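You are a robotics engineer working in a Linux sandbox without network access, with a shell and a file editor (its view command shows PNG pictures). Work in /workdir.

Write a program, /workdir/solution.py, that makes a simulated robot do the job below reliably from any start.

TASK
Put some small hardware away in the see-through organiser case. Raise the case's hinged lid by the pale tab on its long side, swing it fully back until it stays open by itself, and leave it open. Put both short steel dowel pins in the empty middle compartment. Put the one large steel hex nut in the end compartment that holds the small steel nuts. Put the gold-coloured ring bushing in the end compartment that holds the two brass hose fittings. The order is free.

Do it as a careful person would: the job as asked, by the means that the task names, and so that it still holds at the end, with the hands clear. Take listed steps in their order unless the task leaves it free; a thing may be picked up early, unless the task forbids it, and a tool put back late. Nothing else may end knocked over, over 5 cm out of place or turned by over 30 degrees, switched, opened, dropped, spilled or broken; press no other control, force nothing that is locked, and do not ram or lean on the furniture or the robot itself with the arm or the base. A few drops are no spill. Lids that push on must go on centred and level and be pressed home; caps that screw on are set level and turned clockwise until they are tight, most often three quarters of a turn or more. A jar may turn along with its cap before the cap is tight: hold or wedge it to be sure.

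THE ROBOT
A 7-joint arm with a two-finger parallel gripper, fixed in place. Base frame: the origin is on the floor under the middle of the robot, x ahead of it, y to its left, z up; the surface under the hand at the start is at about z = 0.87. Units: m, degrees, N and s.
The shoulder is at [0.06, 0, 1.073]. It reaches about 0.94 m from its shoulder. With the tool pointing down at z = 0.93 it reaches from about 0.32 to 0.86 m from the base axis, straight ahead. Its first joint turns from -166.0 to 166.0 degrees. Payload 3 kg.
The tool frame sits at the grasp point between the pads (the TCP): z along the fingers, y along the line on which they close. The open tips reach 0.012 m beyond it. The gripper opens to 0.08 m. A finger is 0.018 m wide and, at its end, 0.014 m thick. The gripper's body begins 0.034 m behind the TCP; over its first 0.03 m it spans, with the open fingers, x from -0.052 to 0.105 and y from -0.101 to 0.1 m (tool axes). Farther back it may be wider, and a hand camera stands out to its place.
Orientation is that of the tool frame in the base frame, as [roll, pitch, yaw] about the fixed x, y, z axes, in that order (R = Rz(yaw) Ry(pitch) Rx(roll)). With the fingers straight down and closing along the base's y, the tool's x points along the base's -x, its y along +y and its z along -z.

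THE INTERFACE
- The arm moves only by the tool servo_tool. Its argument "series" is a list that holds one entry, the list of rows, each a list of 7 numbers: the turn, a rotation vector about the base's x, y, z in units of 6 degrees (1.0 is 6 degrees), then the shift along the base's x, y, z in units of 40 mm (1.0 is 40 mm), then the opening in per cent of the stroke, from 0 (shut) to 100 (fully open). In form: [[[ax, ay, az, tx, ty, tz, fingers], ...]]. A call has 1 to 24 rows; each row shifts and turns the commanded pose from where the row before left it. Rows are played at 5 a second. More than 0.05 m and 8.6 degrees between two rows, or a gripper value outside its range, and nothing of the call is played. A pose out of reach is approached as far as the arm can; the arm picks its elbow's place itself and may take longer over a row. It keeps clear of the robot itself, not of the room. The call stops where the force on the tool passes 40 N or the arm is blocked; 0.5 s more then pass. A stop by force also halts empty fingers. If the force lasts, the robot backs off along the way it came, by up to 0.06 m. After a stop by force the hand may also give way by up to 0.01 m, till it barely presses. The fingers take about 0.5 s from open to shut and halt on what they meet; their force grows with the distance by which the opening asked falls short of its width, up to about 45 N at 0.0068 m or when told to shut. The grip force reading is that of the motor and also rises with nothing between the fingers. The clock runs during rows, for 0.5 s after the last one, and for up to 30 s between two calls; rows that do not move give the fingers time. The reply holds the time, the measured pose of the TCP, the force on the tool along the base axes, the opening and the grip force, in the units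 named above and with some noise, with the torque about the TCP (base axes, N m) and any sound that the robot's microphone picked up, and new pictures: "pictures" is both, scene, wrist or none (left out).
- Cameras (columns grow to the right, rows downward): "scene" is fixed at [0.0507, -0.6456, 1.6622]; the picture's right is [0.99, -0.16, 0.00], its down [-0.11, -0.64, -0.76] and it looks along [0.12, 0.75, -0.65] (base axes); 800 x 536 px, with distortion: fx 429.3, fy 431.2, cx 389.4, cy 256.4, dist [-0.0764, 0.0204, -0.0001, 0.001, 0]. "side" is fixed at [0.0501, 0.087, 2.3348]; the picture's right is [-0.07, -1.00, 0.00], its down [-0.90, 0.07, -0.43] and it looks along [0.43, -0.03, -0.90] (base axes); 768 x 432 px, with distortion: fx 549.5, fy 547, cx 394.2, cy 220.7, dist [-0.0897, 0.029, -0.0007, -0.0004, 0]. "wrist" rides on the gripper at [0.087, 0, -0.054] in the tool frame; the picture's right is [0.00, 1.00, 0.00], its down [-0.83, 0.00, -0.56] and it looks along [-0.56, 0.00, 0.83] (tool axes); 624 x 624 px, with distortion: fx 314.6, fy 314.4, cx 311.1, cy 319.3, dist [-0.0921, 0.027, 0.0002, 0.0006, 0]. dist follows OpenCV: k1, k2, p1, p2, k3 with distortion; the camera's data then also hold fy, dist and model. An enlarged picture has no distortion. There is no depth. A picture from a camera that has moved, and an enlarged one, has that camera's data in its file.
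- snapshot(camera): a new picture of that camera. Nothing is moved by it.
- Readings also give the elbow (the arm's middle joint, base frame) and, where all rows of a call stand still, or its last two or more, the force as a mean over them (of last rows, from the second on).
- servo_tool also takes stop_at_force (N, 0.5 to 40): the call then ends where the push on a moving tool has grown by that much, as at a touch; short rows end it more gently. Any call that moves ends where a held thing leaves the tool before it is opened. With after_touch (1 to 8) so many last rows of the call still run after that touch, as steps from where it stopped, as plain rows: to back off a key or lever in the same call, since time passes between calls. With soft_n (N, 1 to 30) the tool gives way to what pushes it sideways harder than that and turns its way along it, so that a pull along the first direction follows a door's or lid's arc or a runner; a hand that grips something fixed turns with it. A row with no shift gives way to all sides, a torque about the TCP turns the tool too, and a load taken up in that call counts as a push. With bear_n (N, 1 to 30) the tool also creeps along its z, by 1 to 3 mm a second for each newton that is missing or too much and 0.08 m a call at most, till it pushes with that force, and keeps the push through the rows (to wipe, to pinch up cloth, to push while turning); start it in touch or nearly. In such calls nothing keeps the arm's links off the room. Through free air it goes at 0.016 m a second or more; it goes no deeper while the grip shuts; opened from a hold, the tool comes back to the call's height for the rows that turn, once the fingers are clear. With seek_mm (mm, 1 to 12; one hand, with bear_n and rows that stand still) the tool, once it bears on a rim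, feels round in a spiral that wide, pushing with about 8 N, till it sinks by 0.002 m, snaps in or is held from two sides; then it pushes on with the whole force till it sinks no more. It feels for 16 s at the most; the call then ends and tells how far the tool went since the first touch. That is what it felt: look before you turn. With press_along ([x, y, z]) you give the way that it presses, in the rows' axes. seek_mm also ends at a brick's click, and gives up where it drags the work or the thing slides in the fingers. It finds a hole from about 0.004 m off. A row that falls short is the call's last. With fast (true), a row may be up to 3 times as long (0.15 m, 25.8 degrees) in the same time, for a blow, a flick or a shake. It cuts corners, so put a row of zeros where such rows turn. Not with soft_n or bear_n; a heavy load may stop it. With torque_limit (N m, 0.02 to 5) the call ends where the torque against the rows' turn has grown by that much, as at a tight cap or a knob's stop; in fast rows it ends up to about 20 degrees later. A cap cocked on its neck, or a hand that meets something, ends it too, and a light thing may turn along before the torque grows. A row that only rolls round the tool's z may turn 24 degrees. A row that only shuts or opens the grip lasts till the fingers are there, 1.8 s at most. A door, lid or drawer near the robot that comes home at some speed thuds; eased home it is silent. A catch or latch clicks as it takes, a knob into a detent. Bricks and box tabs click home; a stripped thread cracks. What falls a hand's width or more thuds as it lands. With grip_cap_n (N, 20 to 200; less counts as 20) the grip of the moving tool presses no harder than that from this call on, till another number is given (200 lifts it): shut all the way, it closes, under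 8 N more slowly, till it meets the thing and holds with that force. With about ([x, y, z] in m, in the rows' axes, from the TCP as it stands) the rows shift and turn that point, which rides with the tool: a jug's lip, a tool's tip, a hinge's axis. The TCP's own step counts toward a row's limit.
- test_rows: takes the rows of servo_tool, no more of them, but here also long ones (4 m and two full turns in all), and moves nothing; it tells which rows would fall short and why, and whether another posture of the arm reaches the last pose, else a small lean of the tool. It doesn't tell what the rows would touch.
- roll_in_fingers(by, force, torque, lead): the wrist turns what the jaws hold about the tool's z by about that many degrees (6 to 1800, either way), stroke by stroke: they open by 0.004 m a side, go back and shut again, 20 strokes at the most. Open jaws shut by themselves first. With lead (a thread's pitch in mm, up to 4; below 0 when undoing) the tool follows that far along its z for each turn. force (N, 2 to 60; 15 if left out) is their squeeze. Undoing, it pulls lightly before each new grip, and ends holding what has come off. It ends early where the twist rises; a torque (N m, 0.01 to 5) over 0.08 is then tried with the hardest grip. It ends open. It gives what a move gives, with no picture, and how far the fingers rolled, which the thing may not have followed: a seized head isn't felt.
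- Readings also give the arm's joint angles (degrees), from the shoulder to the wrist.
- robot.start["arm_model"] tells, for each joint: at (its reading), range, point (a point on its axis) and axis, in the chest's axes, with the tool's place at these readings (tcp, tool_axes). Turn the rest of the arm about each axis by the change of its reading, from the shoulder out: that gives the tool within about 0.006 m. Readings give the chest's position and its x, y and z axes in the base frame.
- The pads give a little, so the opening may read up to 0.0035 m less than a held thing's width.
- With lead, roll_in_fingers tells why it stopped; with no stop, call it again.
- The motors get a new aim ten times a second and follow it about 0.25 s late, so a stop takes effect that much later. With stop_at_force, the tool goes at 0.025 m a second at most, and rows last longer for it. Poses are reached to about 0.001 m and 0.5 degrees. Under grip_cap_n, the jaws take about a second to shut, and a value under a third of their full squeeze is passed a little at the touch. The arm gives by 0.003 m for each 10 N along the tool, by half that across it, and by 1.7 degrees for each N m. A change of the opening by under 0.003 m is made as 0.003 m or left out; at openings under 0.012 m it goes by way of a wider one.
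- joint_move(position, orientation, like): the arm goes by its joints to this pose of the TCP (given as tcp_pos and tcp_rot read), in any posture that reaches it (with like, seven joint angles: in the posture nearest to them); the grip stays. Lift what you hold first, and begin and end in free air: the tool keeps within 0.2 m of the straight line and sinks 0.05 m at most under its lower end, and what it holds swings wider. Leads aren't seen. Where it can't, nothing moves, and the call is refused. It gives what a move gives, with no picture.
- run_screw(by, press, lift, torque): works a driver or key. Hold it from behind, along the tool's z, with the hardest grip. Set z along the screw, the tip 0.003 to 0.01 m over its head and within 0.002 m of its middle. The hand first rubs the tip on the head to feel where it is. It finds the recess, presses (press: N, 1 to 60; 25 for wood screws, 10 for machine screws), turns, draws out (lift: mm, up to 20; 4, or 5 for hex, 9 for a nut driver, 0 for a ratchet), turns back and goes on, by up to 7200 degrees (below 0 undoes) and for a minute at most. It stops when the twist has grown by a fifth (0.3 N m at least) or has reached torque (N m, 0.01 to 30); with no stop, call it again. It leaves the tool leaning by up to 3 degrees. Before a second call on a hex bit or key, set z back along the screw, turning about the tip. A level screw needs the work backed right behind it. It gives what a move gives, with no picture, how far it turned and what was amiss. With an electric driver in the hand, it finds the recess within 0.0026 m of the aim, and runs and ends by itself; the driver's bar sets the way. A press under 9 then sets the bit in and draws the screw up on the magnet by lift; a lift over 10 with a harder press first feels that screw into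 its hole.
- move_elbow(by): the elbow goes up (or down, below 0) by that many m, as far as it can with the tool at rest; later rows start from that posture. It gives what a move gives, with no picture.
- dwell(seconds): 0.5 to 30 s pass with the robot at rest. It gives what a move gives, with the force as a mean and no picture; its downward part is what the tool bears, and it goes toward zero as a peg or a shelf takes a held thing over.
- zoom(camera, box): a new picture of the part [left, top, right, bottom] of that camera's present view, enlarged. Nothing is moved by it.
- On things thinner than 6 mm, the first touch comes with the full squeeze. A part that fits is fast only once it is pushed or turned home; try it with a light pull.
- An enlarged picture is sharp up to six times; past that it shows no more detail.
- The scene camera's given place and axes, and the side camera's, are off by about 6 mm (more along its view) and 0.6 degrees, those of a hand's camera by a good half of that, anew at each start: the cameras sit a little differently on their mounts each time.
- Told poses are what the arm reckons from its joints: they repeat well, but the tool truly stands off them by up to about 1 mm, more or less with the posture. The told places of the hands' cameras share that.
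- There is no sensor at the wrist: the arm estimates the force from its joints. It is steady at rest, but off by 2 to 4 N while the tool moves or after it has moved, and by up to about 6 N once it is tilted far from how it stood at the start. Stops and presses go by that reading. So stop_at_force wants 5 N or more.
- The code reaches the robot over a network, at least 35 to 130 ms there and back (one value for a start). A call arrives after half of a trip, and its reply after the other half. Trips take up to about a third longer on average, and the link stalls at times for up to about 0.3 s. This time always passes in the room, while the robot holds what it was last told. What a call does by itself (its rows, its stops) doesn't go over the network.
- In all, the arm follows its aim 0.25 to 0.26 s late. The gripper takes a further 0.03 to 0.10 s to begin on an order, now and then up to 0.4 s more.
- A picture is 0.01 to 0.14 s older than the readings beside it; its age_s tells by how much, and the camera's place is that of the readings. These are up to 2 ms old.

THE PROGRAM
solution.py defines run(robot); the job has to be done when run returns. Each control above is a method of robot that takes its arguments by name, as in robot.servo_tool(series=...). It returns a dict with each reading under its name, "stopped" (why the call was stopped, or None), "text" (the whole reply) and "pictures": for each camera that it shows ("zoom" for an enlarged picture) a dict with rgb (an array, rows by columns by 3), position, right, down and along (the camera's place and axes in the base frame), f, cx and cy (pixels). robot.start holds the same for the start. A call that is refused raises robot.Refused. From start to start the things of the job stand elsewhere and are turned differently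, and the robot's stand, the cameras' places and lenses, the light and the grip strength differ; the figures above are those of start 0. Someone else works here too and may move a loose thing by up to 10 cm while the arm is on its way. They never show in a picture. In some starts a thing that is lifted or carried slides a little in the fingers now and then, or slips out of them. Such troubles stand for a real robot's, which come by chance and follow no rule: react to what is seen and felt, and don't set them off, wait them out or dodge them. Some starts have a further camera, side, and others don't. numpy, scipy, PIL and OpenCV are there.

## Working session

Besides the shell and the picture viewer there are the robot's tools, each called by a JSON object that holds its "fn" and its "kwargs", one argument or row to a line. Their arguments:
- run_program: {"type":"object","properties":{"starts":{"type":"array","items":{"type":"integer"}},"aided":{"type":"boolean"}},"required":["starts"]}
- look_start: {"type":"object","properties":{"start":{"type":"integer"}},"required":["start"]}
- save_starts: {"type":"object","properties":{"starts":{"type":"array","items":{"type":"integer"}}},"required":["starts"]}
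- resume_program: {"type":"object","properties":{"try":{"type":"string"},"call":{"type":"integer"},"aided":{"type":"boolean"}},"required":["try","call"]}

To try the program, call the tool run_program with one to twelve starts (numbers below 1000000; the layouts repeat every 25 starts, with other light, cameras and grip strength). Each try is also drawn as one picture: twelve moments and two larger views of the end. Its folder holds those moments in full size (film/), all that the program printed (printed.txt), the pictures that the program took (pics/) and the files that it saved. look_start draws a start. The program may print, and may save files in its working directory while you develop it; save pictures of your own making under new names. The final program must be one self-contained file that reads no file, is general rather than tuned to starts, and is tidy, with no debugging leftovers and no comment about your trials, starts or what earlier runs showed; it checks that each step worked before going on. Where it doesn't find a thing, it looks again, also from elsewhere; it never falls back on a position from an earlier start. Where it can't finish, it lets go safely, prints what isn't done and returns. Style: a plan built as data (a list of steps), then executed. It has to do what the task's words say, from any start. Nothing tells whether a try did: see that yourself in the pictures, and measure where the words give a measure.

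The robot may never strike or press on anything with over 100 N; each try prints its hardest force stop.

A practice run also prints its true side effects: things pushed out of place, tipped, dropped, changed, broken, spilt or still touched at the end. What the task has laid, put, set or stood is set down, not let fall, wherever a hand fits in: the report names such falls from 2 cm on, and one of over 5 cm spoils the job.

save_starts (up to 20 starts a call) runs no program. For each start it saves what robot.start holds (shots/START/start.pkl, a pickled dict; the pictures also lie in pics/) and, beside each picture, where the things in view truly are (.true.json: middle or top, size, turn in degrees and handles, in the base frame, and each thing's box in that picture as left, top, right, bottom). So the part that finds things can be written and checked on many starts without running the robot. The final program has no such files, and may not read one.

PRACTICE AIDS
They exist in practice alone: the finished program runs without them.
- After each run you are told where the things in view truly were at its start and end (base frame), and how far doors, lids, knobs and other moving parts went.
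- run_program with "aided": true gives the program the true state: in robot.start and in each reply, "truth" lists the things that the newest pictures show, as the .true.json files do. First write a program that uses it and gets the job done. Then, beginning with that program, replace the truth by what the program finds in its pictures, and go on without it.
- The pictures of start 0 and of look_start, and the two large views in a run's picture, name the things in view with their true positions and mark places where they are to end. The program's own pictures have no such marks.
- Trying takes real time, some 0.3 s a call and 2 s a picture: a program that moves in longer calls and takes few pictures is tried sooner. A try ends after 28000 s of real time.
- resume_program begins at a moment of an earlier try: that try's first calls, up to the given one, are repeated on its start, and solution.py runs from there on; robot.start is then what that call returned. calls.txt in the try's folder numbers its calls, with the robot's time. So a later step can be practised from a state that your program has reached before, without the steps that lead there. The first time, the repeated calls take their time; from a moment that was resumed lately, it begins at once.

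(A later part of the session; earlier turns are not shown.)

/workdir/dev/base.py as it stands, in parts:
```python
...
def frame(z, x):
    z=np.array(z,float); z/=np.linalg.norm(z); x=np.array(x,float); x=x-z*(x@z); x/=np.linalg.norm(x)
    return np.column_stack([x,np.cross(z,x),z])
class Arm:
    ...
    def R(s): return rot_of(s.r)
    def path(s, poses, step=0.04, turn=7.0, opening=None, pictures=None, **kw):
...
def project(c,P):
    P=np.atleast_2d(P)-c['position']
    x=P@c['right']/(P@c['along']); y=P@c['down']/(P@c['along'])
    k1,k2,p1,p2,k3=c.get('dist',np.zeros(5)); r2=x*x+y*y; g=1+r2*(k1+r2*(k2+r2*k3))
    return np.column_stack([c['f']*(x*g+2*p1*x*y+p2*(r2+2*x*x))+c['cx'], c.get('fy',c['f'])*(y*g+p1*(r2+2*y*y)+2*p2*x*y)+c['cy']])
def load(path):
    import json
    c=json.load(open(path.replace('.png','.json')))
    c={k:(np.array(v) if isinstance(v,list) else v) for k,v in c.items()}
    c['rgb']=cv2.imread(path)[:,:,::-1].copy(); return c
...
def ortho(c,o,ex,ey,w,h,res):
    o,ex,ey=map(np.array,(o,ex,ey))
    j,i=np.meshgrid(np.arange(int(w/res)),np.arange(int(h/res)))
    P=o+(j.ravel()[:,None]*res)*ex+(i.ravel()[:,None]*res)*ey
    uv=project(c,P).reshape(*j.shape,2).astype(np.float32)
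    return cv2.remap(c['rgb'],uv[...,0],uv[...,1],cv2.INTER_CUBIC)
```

View /tmp/a.png

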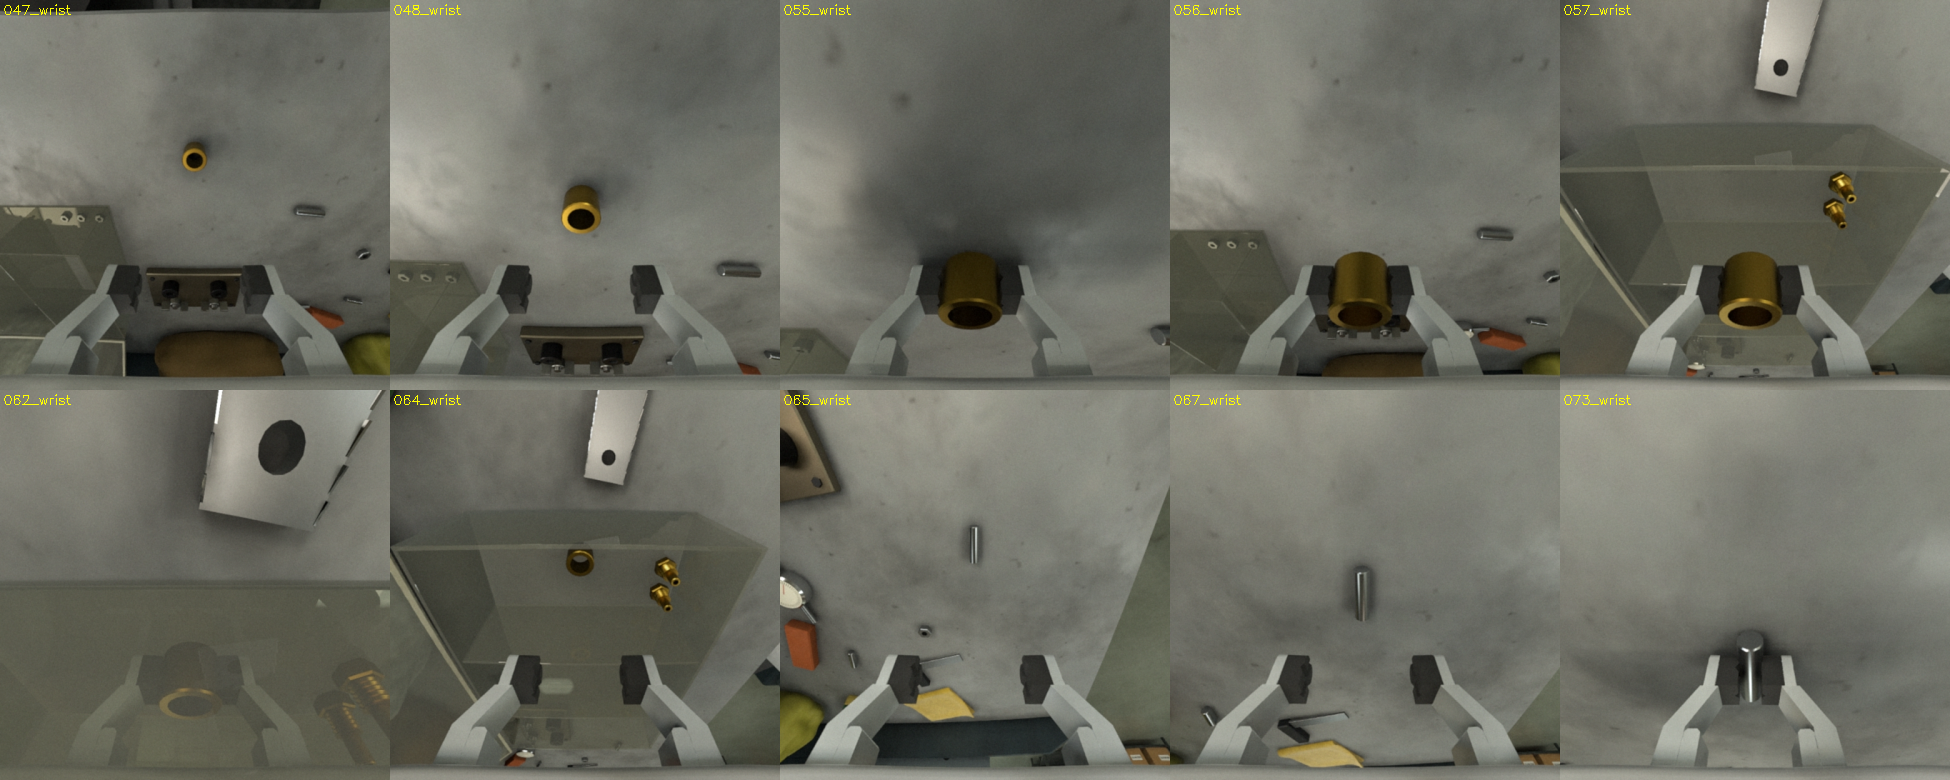

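```bash
cd /workdir; cat > solution.py <<'EOF'
import numpy as np, json
exec(open('/workdir/dev/base.py').read())
Z=np.array([0,0,1.]); S=np.array([0.06,0,0])
def th(r,name): return [t for t in r['truth'] if name in t['name']]
def u(a): return np.array([np.cos(np.radians(a)),np.sin(np.radians(a)),0])
def hand(h,lean=0): return frame(-Z,-u(h))@Rot.from_rotvec([0,lean,0],degrees=True).as_matrix()
def run(robot):
    a=Arm(robot); log=[]
    L=th(robot.start,'lid')[0]; piv=np.array(L['pivot']); l=np.array(L['axis']); l/=np.linalg.norm(l); n=np.cross(l,Z)
    c=piv-0.115*n; c[2]=0.87; yaw=np.degrees(np.arctan2(n[1],n[0]))
    def keep(tag,r,cam='wrist'):
        p=r['pictures'][cam]; log.append(dict(tag=tag,pic=p,truth=r['truth'],tcp=a.r['tcp_pos'],rot=a.r['tcp_rot'],gap=a.r['finger_gap'])); return p
    def look(tag,poses):
        a.path(poses); a.path([(a.p,a.R)],pictures='wrist'); return keep(tag,a.r)
    def arc(az,r,z,h=0):
        a0=np.degrees(np.arctan2(a.p[1],a.p[0]-0.06)); h0=np.degrees(np.arctan2(-a.R[1,0],-a.R[0,0]))-a0; h0=(h0+135)%360-135
        r0=np.hypot(a.p[0]-0.06,a.p[1]); k=int(max(abs(az-a0),abs(az+h-a0-h0))/21)+1
        return [(S+u(a0+(az-a0)*f)*(r0+(r-r0)*f)+Z*(a.p[2]+(z-a.p[2])*f),hand(a0+(az-a0)*f+h0+(h-h0)*f)) for f in np.arange(1,k+1)/k]
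    parts=[t for t in robot.start['truth'] if t['name'] in('dowel pin','hex nut','bronze bushing') and t['foot_top_z'][0]<0.872]
    for d in (-35,0,35,70):
        p=look('ring',arc(yaw+d,0.46,1.28))
        for t in parts:
            uv=project(p,t['centre'])[0]; dist=np.linalg.norm(np.array(t['centre'])-p['position'])
            az=np.degrees(np.arctan2(t['centre'][1],t['centre'][0]-0.06))
            if abs(az-yaw-d)<18 or (d==70 and az-yaw>70):
                h=52
                keep('zoom '+t['name'],robot.zoom(camera='wrist',box=[int(uv[0]-h),int(uv[1]-h),int(uv[0]+h),int(uv[1]+h)]),'zoom')
    for t in parts[:4]:
        P=np.array(t['centre']); az=np.degrees(np.arctan2(P[1],P[0]-0.06)); r=min(np.hypot(P[0]-0.06,P[1]),0.68)
        look('hover '+t['name'],arc(az,r,1.02))
    a.path(arc(np.degrees(np.arctan2(a.p[1],a.p[0]-0.06)),0.46,1.2))
    a.path(arc(yaw,0.46,1.2))
    look('case',[(c+0.33*Z,hand(yaw))])
    look('case',[(c+0.35*Z-0.04*l,hand(yaw+90))])
    look('case',[(c+0.35*Z,hand(yaw)),(c+0.35*Z+0.04*l,hand(yaw-90))])
    look('case',[(c+0.30*Z-0.14*n-0.05*l,hand(yaw-90,35))])
    pickle.dump(log,open('log.pkl','wb'))
EOF
```

```text
(no output)
```

{"fn": "run_program", "kwargs": {
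  "starts": [25,26,27,28,29,30,31,32,33,34,35,36],
  "aided": true
}}

```text
start 25: the program ran to its end; ended at 49 s after 31 calls; force stops 0; side effects: none; picture: runs/008_start25/film.png
truly, at the start (base frame, m): fitting organiser box lid middle [0.597, -0.11, 0.967], turned to -0.0 degrees (shut 0.0, open 150.0); dowel pin middle [0.458, 0.273, 0.876], turned -163.0 degrees; fitting organiser box middle compartment top [0.6, -0.11, 0.873], turned -90.0 degrees; dowel pin middle [0.607, 0.473, 0.876], turned 152.0 degrees; hex nut middle [0.396, 0.08, 0.875], turned -139.0 degrees; bronze bushing middle [0.476, 0.394, 0.882], turned -75.0 degrees
truly, at the end (base frame, m): fitting organiser box lid middle [0.597, -0.11, 0.967], turned to -0.0 degrees (shut 0.0, open 150.0); dowel pin middle [0.458, 0.273, 0.876], turned -163.0 degrees; fitting organiser box middle compartment top [0.6, -0.11, 0.873], turned -90.0 degrees; dowel pin middle [0.607, 0.473, 0.876], turned 152.0 degrees; hex nut middle [0.396, 0.08, 0.875], turned -139.0 degrees; fitting organiser box left compartment top [0.6, 0.006, 0.873], turned -90.0 degrees; bronze bushing middle [0.476, 0.394, 0.882], turned -75.0 degrees; fitting organiser box right compartment top [0.6, -0.227, 0.873], turned -90.0 degrees; hose fitting middle [0.506, -0.192, 0.891], turned -83.0 degrees; hose fitting middle [0.507, -0.226, 0.891], turned -89.0 degrees; fitting organiser box middle [0.6, -0.11, 0.917], turned -90.0 degrees; hex nut middle [0.505, -0.009, 0.876], turned -93.0 degrees; hex nut middle [0.504, 0.019, 0.876], turned -85.0 degrees; hex nut middle [0.504, 0.048, 0.876], turned -82.0 degrees; steel link middle [0.57, -0.37, 0.875], turned -100.0 degrees
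truly, parts that move: fitting organiser box lid turns from 0 (shut) to 150 (open) degrees: -0 at the start, -0 to -0 on the way, -0 at the end

start 26: the program ran to its end; ended at 44 s after 31 calls; force stops 0; side effects: none; picture: runs/008_start26/film.png
truly, at the start (base frame, m): fitting organiser box lid middle [0.5, 0.345, 0.967], turned to -0.0 degrees (shut 0.0, open 150.0); dowel pin middle [0.069, 0.82, 0.876], turned 166.0 degrees; fitting organiser box middle compartment top [0.502, 0.347, 0.873], turned -45.0 degrees; dowel pin middle [0.098, 0.875, 0.876], turned -22.0 degrees; hex nut middle [0.158, 0.488, 0.875], turned -5.0 degrees; fitting organiser box left compartment top [0.419, 0.429, 0.873], turned -45.0 degrees; bronze bushing middle [0.235, 0.401, 0.882], turned -91.0 degrees; fitting organiser box right compartment top [0.584, 0.264, 0.873], turned -45.0 degrees
truly, at the end (base frame, m): fitting organiser box lid middle [0.5, 0.345, 0.967], turned to -0.0 degrees (shut 0.0, open 150.0); dowel pin middle [0.069, 0.82, 0.876], turned 166.0 degrees; fitting organiser box middle compartment top [0.502, 0.347, 0.873], turned -45.0 degrees; dowel pin middle [0.098, 0.875, 0.876], turned -22.0 degrees; hex nut middle [0.158, 0.488, 0.875], turned -5.0 degrees; fitting organiser box left compartment top [0.419, 0.429, 0.873], turned -45.0 degrees; bronze bushing middle [0.235, 0.401, 0.882], turned -91.0 degrees; fitting organiser box right compartment top [0.584, 0.264, 0.873], turned -45.0 degrees; hose fitting middle [0.493, 0.222, 0.891], turned -38.0 degrees; hose fitting middle [0.518, 0.199, 0.891], turned -44.0 degrees; fitting organiser box middle [0.502, 0.347, 0.917], turned -45.0 degrees; hex nut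 middle [0.363, 0.351, 0.876], turned -48.0 degrees; hex nut middle [0.343, 0.37, 0.876], turned -40.0 degrees; hex nut middle [0.323, 0.391, 0.876], turned -37.0 degrees; steel link middle [0.665, 0.142, 0.875], turned -55.0 degrees
truly, parts that move: fitting organiser box lid turns from 0 (shut) to 150 (open) degrees: -0 at the start, -0 to -0 on the way, -0 at the end

start 27: the program ran to its end; ended at 46 s after 31 calls; force stops 0; side effects: none; picture: runs/008_start27/film.png
truly, at the start (base frame, m): fitting organiser box lid middle [0.465, 0.38, 0.967], turned to -0.0 degrees (shut 0.0, open 150.0); dowel pin middle [0.042, 0.704, 0.876], turned -18.0 degrees; fitting organiser box middle compartment top [0.467, 0.382, 0.873], turned -45.0 degrees; dowel pin middle [0.115, 0.841, 0.876], turned 165.0 degrees; hex nut middle [0.063, 0.779, 0.875], turned -138.0 degrees; fitting organiser box left compartment top [0.384, 0.464, 0.873], turned -45.0 degrees; bronze bushing middle [0.262, 0.537, 0.882], turned -123.0 degrees; fitting organiser box right compartment top [0.549, 0.299, 0.873], turned -45.0 degrees; hose fitting middle [0.482, 0.234, 0.891], turned -44.0 degrees; hose fitting middle [0.458, 0.258, 0.891], turned -38.0 degrees
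truly, at the end (base frame, m): fitting organiser box lid middle [0.465, 0.38, 0.967], turned to -0.0 degrees (shut 0.0, open 150.0); dowel pin middle [0.042, 0.704, 0.876], turned -18.0 degrees; fitting organiser box middle compartment top [0.467, 0.382, 0.873], turned -45.0 degrees; dowel pin middle [0.115, 0.841, 0.876], turned 165.0 degrees; hex nut middle [0.063, 0.779, 0.875], turned -138.0 degrees; fitting organiser box left compartment top [0.384, 0.464, 0.873], turned -45.0 degrees; bronze bushing middle [0.262, 0.537, 0.882], turned -123.0 degrees; fitting organiser box right compartment top [0.549, 0.299, 0.873], turned -45.0 degrees; hose fitting middle [0.458, 0.258, 0.891], turned -38.0 degrees; hose fitting middle [0.482, 0.234, 0.891], turned -44.0 degrees; fitting organiser box middle [0.467, 0.382, 0.917], turned -45.0 degrees; hex nut middle [0.328, 0.387, 0.876], turned -48.0 degrees; hex nut middle [0.307, 0.405, 0.876], turned -40.0 degrees; hex nut middle [0.287, 0.426, 0.876], turned -37.0 degrees; steel link middle [0.629, 0.177, 0.875], turned -55.0 degrees
truly, parts that move: fitting organiser box lid turns from 0 (shut) to 150 (open) degrees: -0 at the start, -0 to -0 on the way, -0 at the end

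start 28: the program ran to its end; ended at 45 s after 31 calls; force stops 0; side effects: none; picture: runs/008_start28/film.png
truly, at the start (base frame, m): fitting organiser box lid middle [0.239, -0.465, 0.967], turned to -0.0 degrees (shut 0.0, open 150.0); dowel pin middle [0.422, -0.039, 0.876], turned 61.0 degrees; dowel pin middle [0.897, -0.074, 0.876], turned 178.0 degrees; hex nut middle [0.488, -0.148, 0.875], turned -116.0 degrees; fitting organiser box left compartment top [0.323, -0.384, 0.873], turned -135.0 degrees; bronze bushing middle [0.494, 0.003, 0.882], turned 40.0 degrees; fitting organiser box right compartment top [0.158, -0.549, 0.873], turned -135.0 degrees
truly, at the end (base frame, m): fitting organiser box lid middle [0.239, -0.465, 0.967], turned to -0.0 degrees (shut 0.0, open 150.0); dowel pin middle [0.422, -0.039, 0.876], turned 61.0 degrees; fitting organiser box middle compartment top [0.24, -0.467, 0.873], turned -135.0 degrees; dowel pin middle [0.897, -0.074, 0.876], turned 178.0 degrees; hex nut middle [0.488, -0.148, 0.875], turned -116.0 degrees; fitting organiser box left compartment top [0.323, -0.384, 0.873], turned -135.0 degrees; bronze bushing middle [0.494, 0.003, 0.882], turned 40.0 degrees; fitting organiser box right compartment top [0.158, -0.549, 0.873], turned -135.0 degrees; hose fitting middle [0.116, -0.458, 0.891], turned -128.0 degrees; hose fitting middle [0.093, -0.483, 0.891], turned -134.0 degrees; fitting organiser box middle [0.24, -0.467, 0.917], turned -135.0 degrees; hex nut middle [0.245, -0.328, 0.876], turned -138.0 degrees; hex nut middle [0.264, -0.308, 0.876], turned -130.0 degrees; hex nut middle [0.285, -0.287, 0.876], turned -127.0 degrees; steel link middle [0.035, -0.629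, 0.875], turned -145.0 degrees
truly, parts that move: fitting organiser box lid turns from 0 (shut) to 150 (open) degrees: -0 at the start, -0 to -0 on the way, -0 at the end

start 29: the program ran to its end; ended at 42 s after 31 calls; force stops 0; side effects: none; picture: runs/008_start29/film.png
truly, at the start (base frame, m): fitting organiser box lid middle [0.598, -0.01, 0.967], turned to -0.0 degrees (shut 0.0, open 150.0); dowel pin middle [0.385, 0.448, 0.876], turned -100.0 degrees; fitting organiser box middle compartment top [0.6, -0.01, 0.873], turned -90.0 degrees; dowel pin middle [0.58, 0.516, 0.876], turned 152.0 degrees; hex nut middle [0.435, 0.585, 0.875], turned -8.0 degrees; fitting organiser box left compartment top [0.6, 0.107, 0.873], turned -90.0 degrees; bronze bushing middle [0.493, 0.223, 0.882], turned 0.0 degrees; fitting organiser box right compartment top [0.6, -0.127, 0.873], turned -90.0 degrees
truly, at the end (base frame, m): fitting organiser box lid middle [0.598, -0.01, 0.967], turned to -0.0 degrees (shut 0.0, open 150.0); dowel pin middle [0.385, 0.448, 0.876], turned -100.0 degrees; fitting organiser box middle compartment top [0.6, -0.01, 0.873], turned -90.0 degrees; dowel pin middle [0.58, 0.516, 0.876], turned 152.0 degrees; hex nut middle [0.435, 0.585, 0.875], turned -8.0 degrees; fitting organiser box left compartment top [0.6, 0.107, 0.873], turned -90.0 degrees; bronze bushing middle [0.493, 0.223, 0.882], turned 0.0 degrees; fitting organiser box right compartment top [0.6, -0.127, 0.873], turned -90.0 degrees; hose fitting middle [0.506, -0.092, 0.891], turned -83.0 degrees; hose fitting middle [0.507, -0.126, 0.891], turned -89.0 degrees; fitting organiser box middle [0.6, -0.01, 0.917], turned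 -90.0 degrees; hex nut middle [0.505, 0.092, 0.876], turned -93.0 degrees; hex nut middle [0.504, 0.119, 0.876], turned -85.0 degrees; hex nut middle [0.504, 0.148, 0.876], turned -82.0 degrees; steel link middle [0.57, -0.27, 0.875], turned -100.0 degrees
truly, parts that move: fitting organiser box lid turns from 0 (shut) to 150 (open) degrees: -0 at the start, -0 to -0 on the way, -0 at the end

start 30: the program ran to its end; ended at 45 s after 31 calls; force stops 0; side effects: none; picture: runs/008_start30/film.png
truly, at the start (base frame, m): fitting organiser box lid middle [0.465, 0.38, 0.967], turned to -0.0 degrees (shut 0.0, open 150.0); dowel pin middle [0.24, 0.611, 0.876], turned 119.0 degrees; fitting organiser box middle compartment top [0.467, 0.382, 0.873], turned -45.0 degrees; dowel pin middle [0.317, 0.806, 0.876], turned 48.0 degrees; hex nut middle [0.009, 0.566, 0.875], turned -178.0 degrees; fitting organiser box left compartment top [0.384, 0.464, 0.873], turned -45.0 degrees; bronze bushing middle [0.216, 0.372, 0.882], turned 142.0 degrees; fitting organiser box right compartment top [0.549, 0.299, 0.873], turned -45.0 degrees
truly, at the end (base frame, m): fitting organiser box lid middle [0.465, 0.38, 0.967], turned to -0.0 degrees (shut 0.0, open 150.0); dowel pin middle [0.24, 0.611, 0.876], turned 119.0 degrees; fitting organiser box middle compartment top [0.467, 0.382, 0.873], turned -45.0 degrees; dowel pin middle [0.317, 0.806, 0.876], turned 48.0 degrees; hex nut middle [0.009, 0.566, 0.875], turned -178.0 degrees; fitting organiser box left compartment top [0.384, 0.464, 0.873], turned -45.0 degrees; bronze bushing middle [0.216, 0.372, 0.882], turned 142.0 degrees; fitting organiser box right compartment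 top [0.549, 0.299, 0.873], turned -45.0 degrees; hose fitting middle [0.458, 0.257, 0.891], turned -38.0 degrees; hose fitting middle [0.483, 0.234, 0.891], turned -44.0 degrees; fitting organiser box middle [0.467, 0.382, 0.917], turned -45.0 degrees; hex nut middle [0.328, 0.387, 0.876], turned -48.0 degrees; hex nut middle [0.308, 0.405, 0.876], turned -40.0 degrees; hex nut middle [0.287, 0.426, 0.876], turned -37.0 degrees; steel link middle [0.629, 0.177, 0.875], turned -55.0 degrees
truly, parts that move: fitting organiser box lid turns from 0 (shut) to 150 (open) degrees: -0 at the start, -0 to -0 on the way, -0 at the end

start 31: the program ran to its end; ended at 46 s after 31 calls; force stops 0; side effects: none; picture: runs/008_start31/film.png
truly, at the start (base frame, m): fitting organiser box lid middle [0.309, -0.394, 0.967], turned to -0.0 degrees (shut 0.0, open 150.0); dowel pin middle [0.569, 0.011, 0.876], turned 38.0 degrees; fitting organiser box middle compartment top [0.311, -0.396, 0.873], turned -135.0 degrees; dowel pin middle [0.892, -0.034, 0.876], turned -154.0 degrees; hex nut middle [0.735, 0.039, 0.875], turned -55.0 degrees; fitting organiser box left compartment top [0.394, -0.313, 0.873], turned -135.0 degrees; bronze bushing middle [0.387, -0.046, 0.882], turned -88.0 degrees; fitting organiser box right compartment top [0.229, -0.478, 0.873], turned -135.0 degrees; steel parallel middle [0.654, -0.509, 1.268], turned -134.0 degrees
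truly, at the end (base frame, m): fitting organiser box lid middle [0.309, -0.394, 0.967], turned to -0.0 degrees (shut 0.0, open 150.0); dowel pin middle [0.569, 0.011, 0.876], turned 38.0 degrees; fitting organiser box middle compartment top [0.311, -0.396, 0.873], turned -135.0 degrees; dowel pin middle [0.892, -0.034, 0.876], turned -154.0 degrees; hex nut middle [0.735, 0.039, 0.875], turned -55.0 degrees; fitting organiser box left compartment top [0.394, -0.313, 0.873], turned -135.0 degrees; bronze bushing middle [0.387, -0.046, 0.882], turned -88.0 degrees; fitting organiser box right compartment top [0.229, -0.478, 0.873], turned -135.0 degrees; hose fitting middle [0.187, -0.387, 0.891], turned -128.0 degrees; hose fitting middle [0.163, -0.412, 0.891], turned -134.0 degrees; fitting organiser box middle [0.311, -0.396, 0.917], turned -135.0 degrees; hex nut middle [0.316, -0.257, 0.876], turned -138.0 degrees; hex nut middle [0.334, -0.237, 0.876], turned -130.0 degrees; hex nut middle [0.355, -0.217, 0.876], turned -127.0 degrees; steel link middle [0.106, -0.559, 0.875], turned -145.0 degrees
truly, parts that move: fitting organiser box lid turns from 0 (shut) to 150 (open) degrees: -0 at the start, -0 to -0 on the way, -0 at the end

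start 32: the program ran to its end; ended at 49 s after 31 calls; force stops 0; side effects: none; picture: runs/008_start32/film.png
truly, at the start (base frame, m): fitting organiser box lid middle [0.43, 0.415, 0.967], turned to -0.0 degrees (shut 0.0, open 150.0); dowel pin middle [0.122, 0.738, 0.876], turned -115.0 degrees; fitting organiser box middle compartment top [0.431, 0.417, 0.873], turned -45.0 degrees; dowel pin middle [0.084, 0.882, 0.876], turned -67.0 degrees; hex nut middle [0.127, 0.518, 0.875], turned 128.0 degrees; fitting organiser box left compartment top [0.349, 0.5, 0.873], turned -45.0 degrees; bronze bushing middle [0.011, 0.545, 0.882], turned -67.0 degrees; fitting organiser box right compartment top [0.514, 0.335, 0.873], turned -45.0 degrees
truly, at the end (base frame, m): fitting organiser box lid middle [0.43, 0.415, 0.967], turned to -0.0 degrees (shut 0.0, open 150.0); dowel pin middle [0.122, 0.738, 0.876], turned -115.0 degrees; fitting organiser box middle compartment top [0.431, 0.417, 0.873], turned -45.0 degrees; dowel pin middle [0.084, 0.882, 0.876], turned -67.0 degrees; hex nut middle [0.127, 0.518, 0.875], turned 128.0 degrees; fitting organiser box left compartment top [0.349, 0.5, 0.873], turned -45.0 degrees; bronze bushing middle [0.011, 0.545, 0.882], turned -67.0 degrees; fitting organiser box right compartment top [0.514, 0.335, 0.873], turned -45.0 degrees; hose fitting middle [0.423, 0.293, 0.891], turned -38.0 degrees; hose fitting middle [0.447, 0.269, 0.891], turned -44.0 degrees; fitting organiser box middle [0.431, 0.417, 0.917], turned -45.0 degrees; hex nut middle [0.292, 0.422, 0.876], turned -48.0 degrees; hex nut middle [0.272, 0.44, 0.876], turned -40.0 degrees; hex nut middle [0.252, 0.461, 0.876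], turned -37.0 degrees; steel link middle [0.594, 0.212, 0.875], turned -55.0 degrees
truly, parts that move: fitting organiser box lid turns from 0 (shut) to 150 (open) degrees: -0 at the start, -0 to -0 on the way, -0 at the end

start 33: the program ran to its end; ended at 43 s after 31 calls; force stops 0; side effects: none; picture: runs/008_start33/film.png
truly, at the start (base frame, m): fitting organiser box lid middle [0.168, -0.536, 0.967], turned to -0.0 degrees (shut 0.0, open 150.0); dowel pin middle [0.536, -0.105, 0.876], turned 17.0 degrees; fitting organiser box middle compartment top [0.17, -0.537, 0.873], turned -135.0 degrees; dowel pin middle [0.8, -0.112, 0.876], turned -22.0 degrees; hex nut middle [0.562, -0.029, 0.875], turned -75.0 degrees; fitting organiser box left compartment top [0.252, -0.455, 0.873], turned -135.0 degrees; bronze bushing middle [0.52, -0.218, 0.882], turned 36.0 degrees; fitting organiser box right compartment top [0.087, -0.62, 0.873], turned -135.0 degrees
truly, at the end (base frame, m): fitting organiser box lid middle [0.168, -0.536, 0.967], turned to -0.0 degrees (shut 0.0, open 150.0); dowel pin middle [0.536, -0.105, 0.876], turned 17.0 degrees; fitting organiser box middle compartment top [0.17, -0.537, 0.873], turned -135.0 degrees; dowel pin middle [0.8, -0.112, 0.876], turned -22.0 degrees; hex nut middle [0.562, -0.029, 0.875], turned -75.0 degrees; fitting organiser box left compartment top [0.252, -0.455, 0.873], turned -135.0 degrees; bronze bushing middle [0.52, -0.218, 0.882], turned 36.0 degrees; fitting organiser box right compartment top [0.087, -0.62, 0.873], turned -135.0 degrees; hose fitting middle [0.045, -0.529, 0.891], turned -128.0 degrees; hose fitting middle [0.022, -0.553, 0.891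], turned -134.0 degrees; fitting organiser box middle [0.17, -0.537, 0.917], turned -135.0 degrees; hex nut middle [0.174, -0.398, 0.876], turned -138.0 degrees; hex nut middle [0.193, -0.378, 0.876], turned -130.0 degrees; hex nut middle [0.214, -0.358, 0.876], turned -127.0 degrees; steel link middle [-0.035, -0.7, 0.875], turned -145.0 degrees
truly, parts that move: fitting organiser box lid turns from 0 (shut) to 150 (open) degrees: -0 at the start, -0 to -0 on the way, -0 at the end

start 34: the program ran to its end; ended at 43 s after 31 calls; force stops 0; side effects: none; picture: runs/008_start34/film.png
truly, at the start (base frame, m): fitting organiser box lid middle [0.548, -0.11, 0.967], turned to -0.0 degrees (shut 0.0, open 150.0); dowel pin middle [0.504, 0.439, 0.876], turned -64.0 degrees; fitting organiser box middle compartment top [0.55, -0.11, 0.873], turned -90.0 degrees; dowel pin middle [0.7, 0.628, 0.876], turned -127.0 degrees; hex nut middle [0.524, 0.343, 0.875], turned -102.0 degrees; fitting organiser box left compartment top [0.55, 0.007, 0.873], turned -90.0 degrees; bronze bushing middle [0.397, 0.327, 0.882], turned -151.0 degrees; fitting organiser box right compartment top [0.55, -0.227, 0.873], turned -90.0 degrees; steel parallel middle [0.872, 0.052, 1.268], turned -89.0 degrees; quick-change holder middle [0.88, -0.28, 1.293], turned -91.0 degrees; plastic case middle [0.925, -0.121, 1.285], turned -92.0 degrees
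truly, at the end (base frame, m): fitting organiser box lid middle [0.548, -0.11, 0.967], turned to -0.0 degrees (shut 0.0, open 150.0); dowel pin middle [0.504, 0.439, 0.876], turned -64.0 degrees; fitting organiser box middle compartment top [0.55, -0.11, 0.873], turned -90.0 degrees; dowel pin middle [0.7, 0.628, 0.876], turned -127.0 degrees; hex nut middle [0.524, 0.343, 0.875], turned -102.0 degrees; fitting organiser box left compartment top [0.55, 0.007, 0.873], turned -90.0 degrees; bronze bushing middle [0.397, 0.327, 0.882], turned -151.0 degrees; fitting organiser box right compartment top [0.55, -0.227, 0.873], turned -90.0 degrees; hose fitting middle [0.456, -0.192, 0.891], turned -83.0 degrees; hose fitting middle [0.457, -0.226, 0.891], turned -89.0 degrees; fitting organiser box middle [0.55, -0.11, 0.917], turned -90.0 degrees; hex nut middle [0.455, -0.008, 0.876], turned -93.0 degrees; hex nut middle [0.454, 0.019, 0.876], turned -85.0 degrees; hex nut middle [0.454, 0.048, 0.876], turned -82.0 degrees; steel link middle [0.52, -0.37, 0.875], turned -100.0 degrees
truly, parts that move: fitting organiser box lid turns from 0 (shut) to 150 (open) degrees: -0 at the start, -0 to -0 on the way, -0 at the end

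start 35: the program ran to its end; ended at 44 s after 31 calls; force stops 0; side effects: none; picture: runs/008_start35/film.png
truly, at the start (base frame, m): fitting organiser box lid middle [0.597, -0.11, 0.967], turned to -0.0 degrees (shut 0.0, open 150.0); dowel pin middle [0.525, 0.211, 0.876], turned -95.0 degrees; fitting organiser box middle compartment top [0.6, -0.11, 0.873], turned -90.0 degrees; dowel pin middle [0.563, 0.514, 0.876], turned -169.0 degrees; hex nut middle [0.552, 0.313, 0.875], turned 177.0 degrees; fitting organiser box left compartment top [0.6, 0.006, 0.873], turned -90.0 degrees; bronze bushing middle [0.62, 0.352, 0.882], turned 128.0 degrees; fitting organiser box right compartment top [0.6, -0.227, 0.873], turned -90.0 degrees
truly, at the end (base frame, m): fitting organiser box lid middle [0.597, -0.11, 0.967], turned to -0.0 degrees (shut 0.0, open 150.0); dowel pin middle [0.525, 0.211, 0.876], turned -95.0 degrees; fitting organiser box middle compartment top [0.6, -0.11, 0.873], turned -90.0 degrees; dowel pin middle [0.563, 0.514, 0.876], turned -169.0 degrees; hex nut middle [0.552, 0.313, 0.875], turned 177.0 degrees; fitting organiser box left compartment top [0.6, 0.006, 0.873], turned -90.0 degrees; bronze bushing middle [0.62, 0.352, 0.882], turned 128.0 degrees; fitting organiser box right compartment top [0.6, -0.227, 0.873], turned -90.0 degrees; hose fitting middle [0.506, -0.192, 0.891], turned -83.0 degrees; hose fitting middle [0.507, -0.226, 0.891], turned -89.0 degrees; fitting organiser box middle [0.6, -0.11, 0.917], turned -90.0 degrees; hex nut middle [0.505, -0.009, 0.876], turned -93.0 degrees; hex nut middle [0.504, 0.019, 0.876], turned -85.0 degrees; hex nut middle [0.504, 0.048, 0.876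], turned -82.0 degrees; steel link middle [0.57, -0.37, 0.875], turned -100.0 degrees
truly, parts that move: fitting organiser box lid turns from 0 (shut) to 150 (open) degrees: -0 at the start, -0 to -0 on the way, -0 at the end

start 36: the program ran to its end; ended at 44 s after 31 calls; force stops 0; side effects: none; picture: runs/008_start36/film.png
truly, at the start (base frame, m): fitting organiser box lid middle [0.309, -0.465, 0.967], turned to -0.0 degrees (shut 0.0, open 150.0); dowel pin middle [0.625, -0.177, 0.876], turned 140.0 degrees; fitting organiser box middle compartment top [0.311, -0.467, 0.873], turned -135.0 degrees; dowel pin middle [0.925, -0.027, 0.876], turned -146.0 degrees; hex nut middle [0.709, -0.037, 0.875], turned 17.0 degrees; fitting organiser box left compartment top [0.394, -0.384, 0.873], turned -135.0 degrees; bronze bushing middle [0.482, -0.158, 0.882], turned -24.0 degrees; fitting organiser box right compartment top [0.229, -0.549, 0.873], turned -135.0 degrees
truly, at the end (base frame, m): fitting organiser box lid middle [0.309, -0.465, 0.967], turned to -0.0 degrees (shut 0.0, open 150.0); dowel pin middle [0.625, -0.177, 0.876], turned 140.0 degrees; fitting organiser box middle compartment top [0.311, -0.467, 0.873], turned -135.0 degrees; dowel pin middle [0.925, -0.027, 0.876], turned -146.0 degrees; hex nut middle [0.709, -0.037, 0.875], turned 17.0 degrees; fitting organiser box left compartment top [0.394, -0.384, 0.873], turned -135.0 degrees; bronze bushing middle [0.482, -0.158, 0.882], turned -24.0 degrees; fitting organiser box right compartment top [0.229, -0.549, 0.873], turned -135.0 degrees; hose fitting middle [0.187, -0.458, 0.891], turned -128.0 degrees; hose fitting middle [0.163,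 -0.483, 0.891], turned -134.0 degrees; fitting organiser box middle [0.311, -0.467, 0.917], turned -135.0 degrees; hex nut middle [0.316, -0.328, 0.876], turned -138.0 degrees; hex nut middle [0.334, -0.308, 0.876], turned -130.0 degrees; hex nut middle [0.355, -0.287, 0.876], turned -127.0 degrees; steel link middle [0.106, -0.629, 0.875], turned -145.0 degrees
truly, parts that move: fitting organiser box lid turns from 0 (shut) to 150 (open) degrees: -0 at the start, -0 to -0 on the way, -0 at the end
```

```bash
cd /workdir; ls runs/008_start25; cat runs/008_*/printed.txt | head; python3 - <<'EOF'
import pickle,glob,cv2,numpy as np
ims=[]
for d in sorted(glob.glob('runs/008_*')):
    log=pickle.load(open(d+'/log.pkl','rb'))
    for e in log:
        if e['tag'].startswith('zoom'):
            i=e['pic']['rgb']; h=i.shape[0]; ims.append(cv2.resize(i[h//4:3*h//4,h//4:3*h//4],(160,160),interpolation=cv2.INTER_AREA))
print(len(ims),i.shape,{k:v for k,v in e['pic'].items() if k!='rgb'})
while len(ims)%12: ims.append(ims[0]*0)
cv2.imwrite('/tmp/a.png',np.vstack([np.hstack(ims[k:k+12]) for k in range(0,len(ims),12)])[:,:,::-1])
EOF
```

```text
calls.txt
film
film.png
log.pkl
pics
printed.txt
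solution.py
48 (624, 624, 3) {'position': array([ 0.2037, -0.3745,  1.2644]), 'right': array([ 0.7077, -0.7065,  0.0023]), 'down': array([-0.7064, -0.7077, -0.0155]), 'along': array([ 0.0126,  0.0093, -0.9999]), 'f': 314.6, 'cx': 311.1, 'cy': 319.3, 'fy': 314.4, 'dist': array([-0.0921,  0.027 ,  0.0002,  0.0006,  0.    ]), 'model': 'radial', 'age_s': 0.025}
```

View /tmp/a.png

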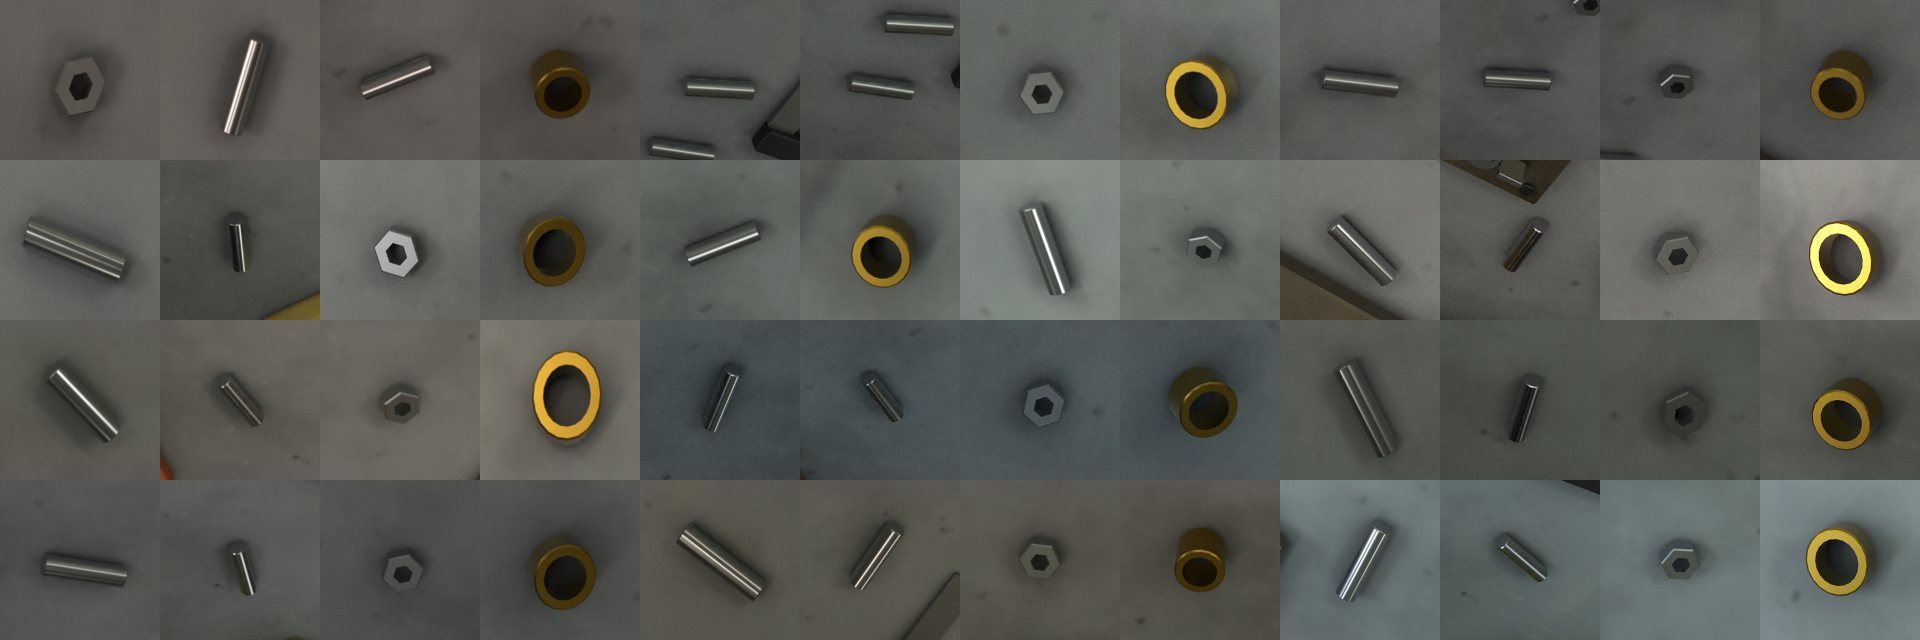

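```bash
cd /workdir; cat > dev/data.py <<'EOF'
import pickle,glob,numpy as np
Z=np.array([0,0,1.])
def runs(pat):
    for d in sorted(glob.glob(pat)):
        try: log=pickle.load(open(d+'/log.pkl','rb'))
        except FileNotFoundError: continue
        yield d,log
def true_case(truth):
    L=[t for t in truth if t['name'].endswith('lid')][0]
    l=np.array(L['axis']); l/=np.linalg.norm(l); n=np.cross(l,Z); c=np.array(L['pivot'])-0.115*n; c[2]=0.87
    return c,n,l
EOF
python3 - <<'EOF'
exec(open('dev/base.py').read()); exec(open('dev/data.py').read())
rows=[]
for d,log in list(runs('runs/008_*'))[:12:4]:
    c,n,l=true_case(log[-1]['truth'])
    rows.append(np.hstack([ortho(e['pic'],c+0.1*Z+0.14*n+0.2*l,-l,-n,0.4,0.3,0.00084) for e in log if e['tag']=='case']))
cv2.imwrite('/tmp/a.png',np.vstack(rows)[:,:,::-1])
EOF
```

```text
(no output)
```

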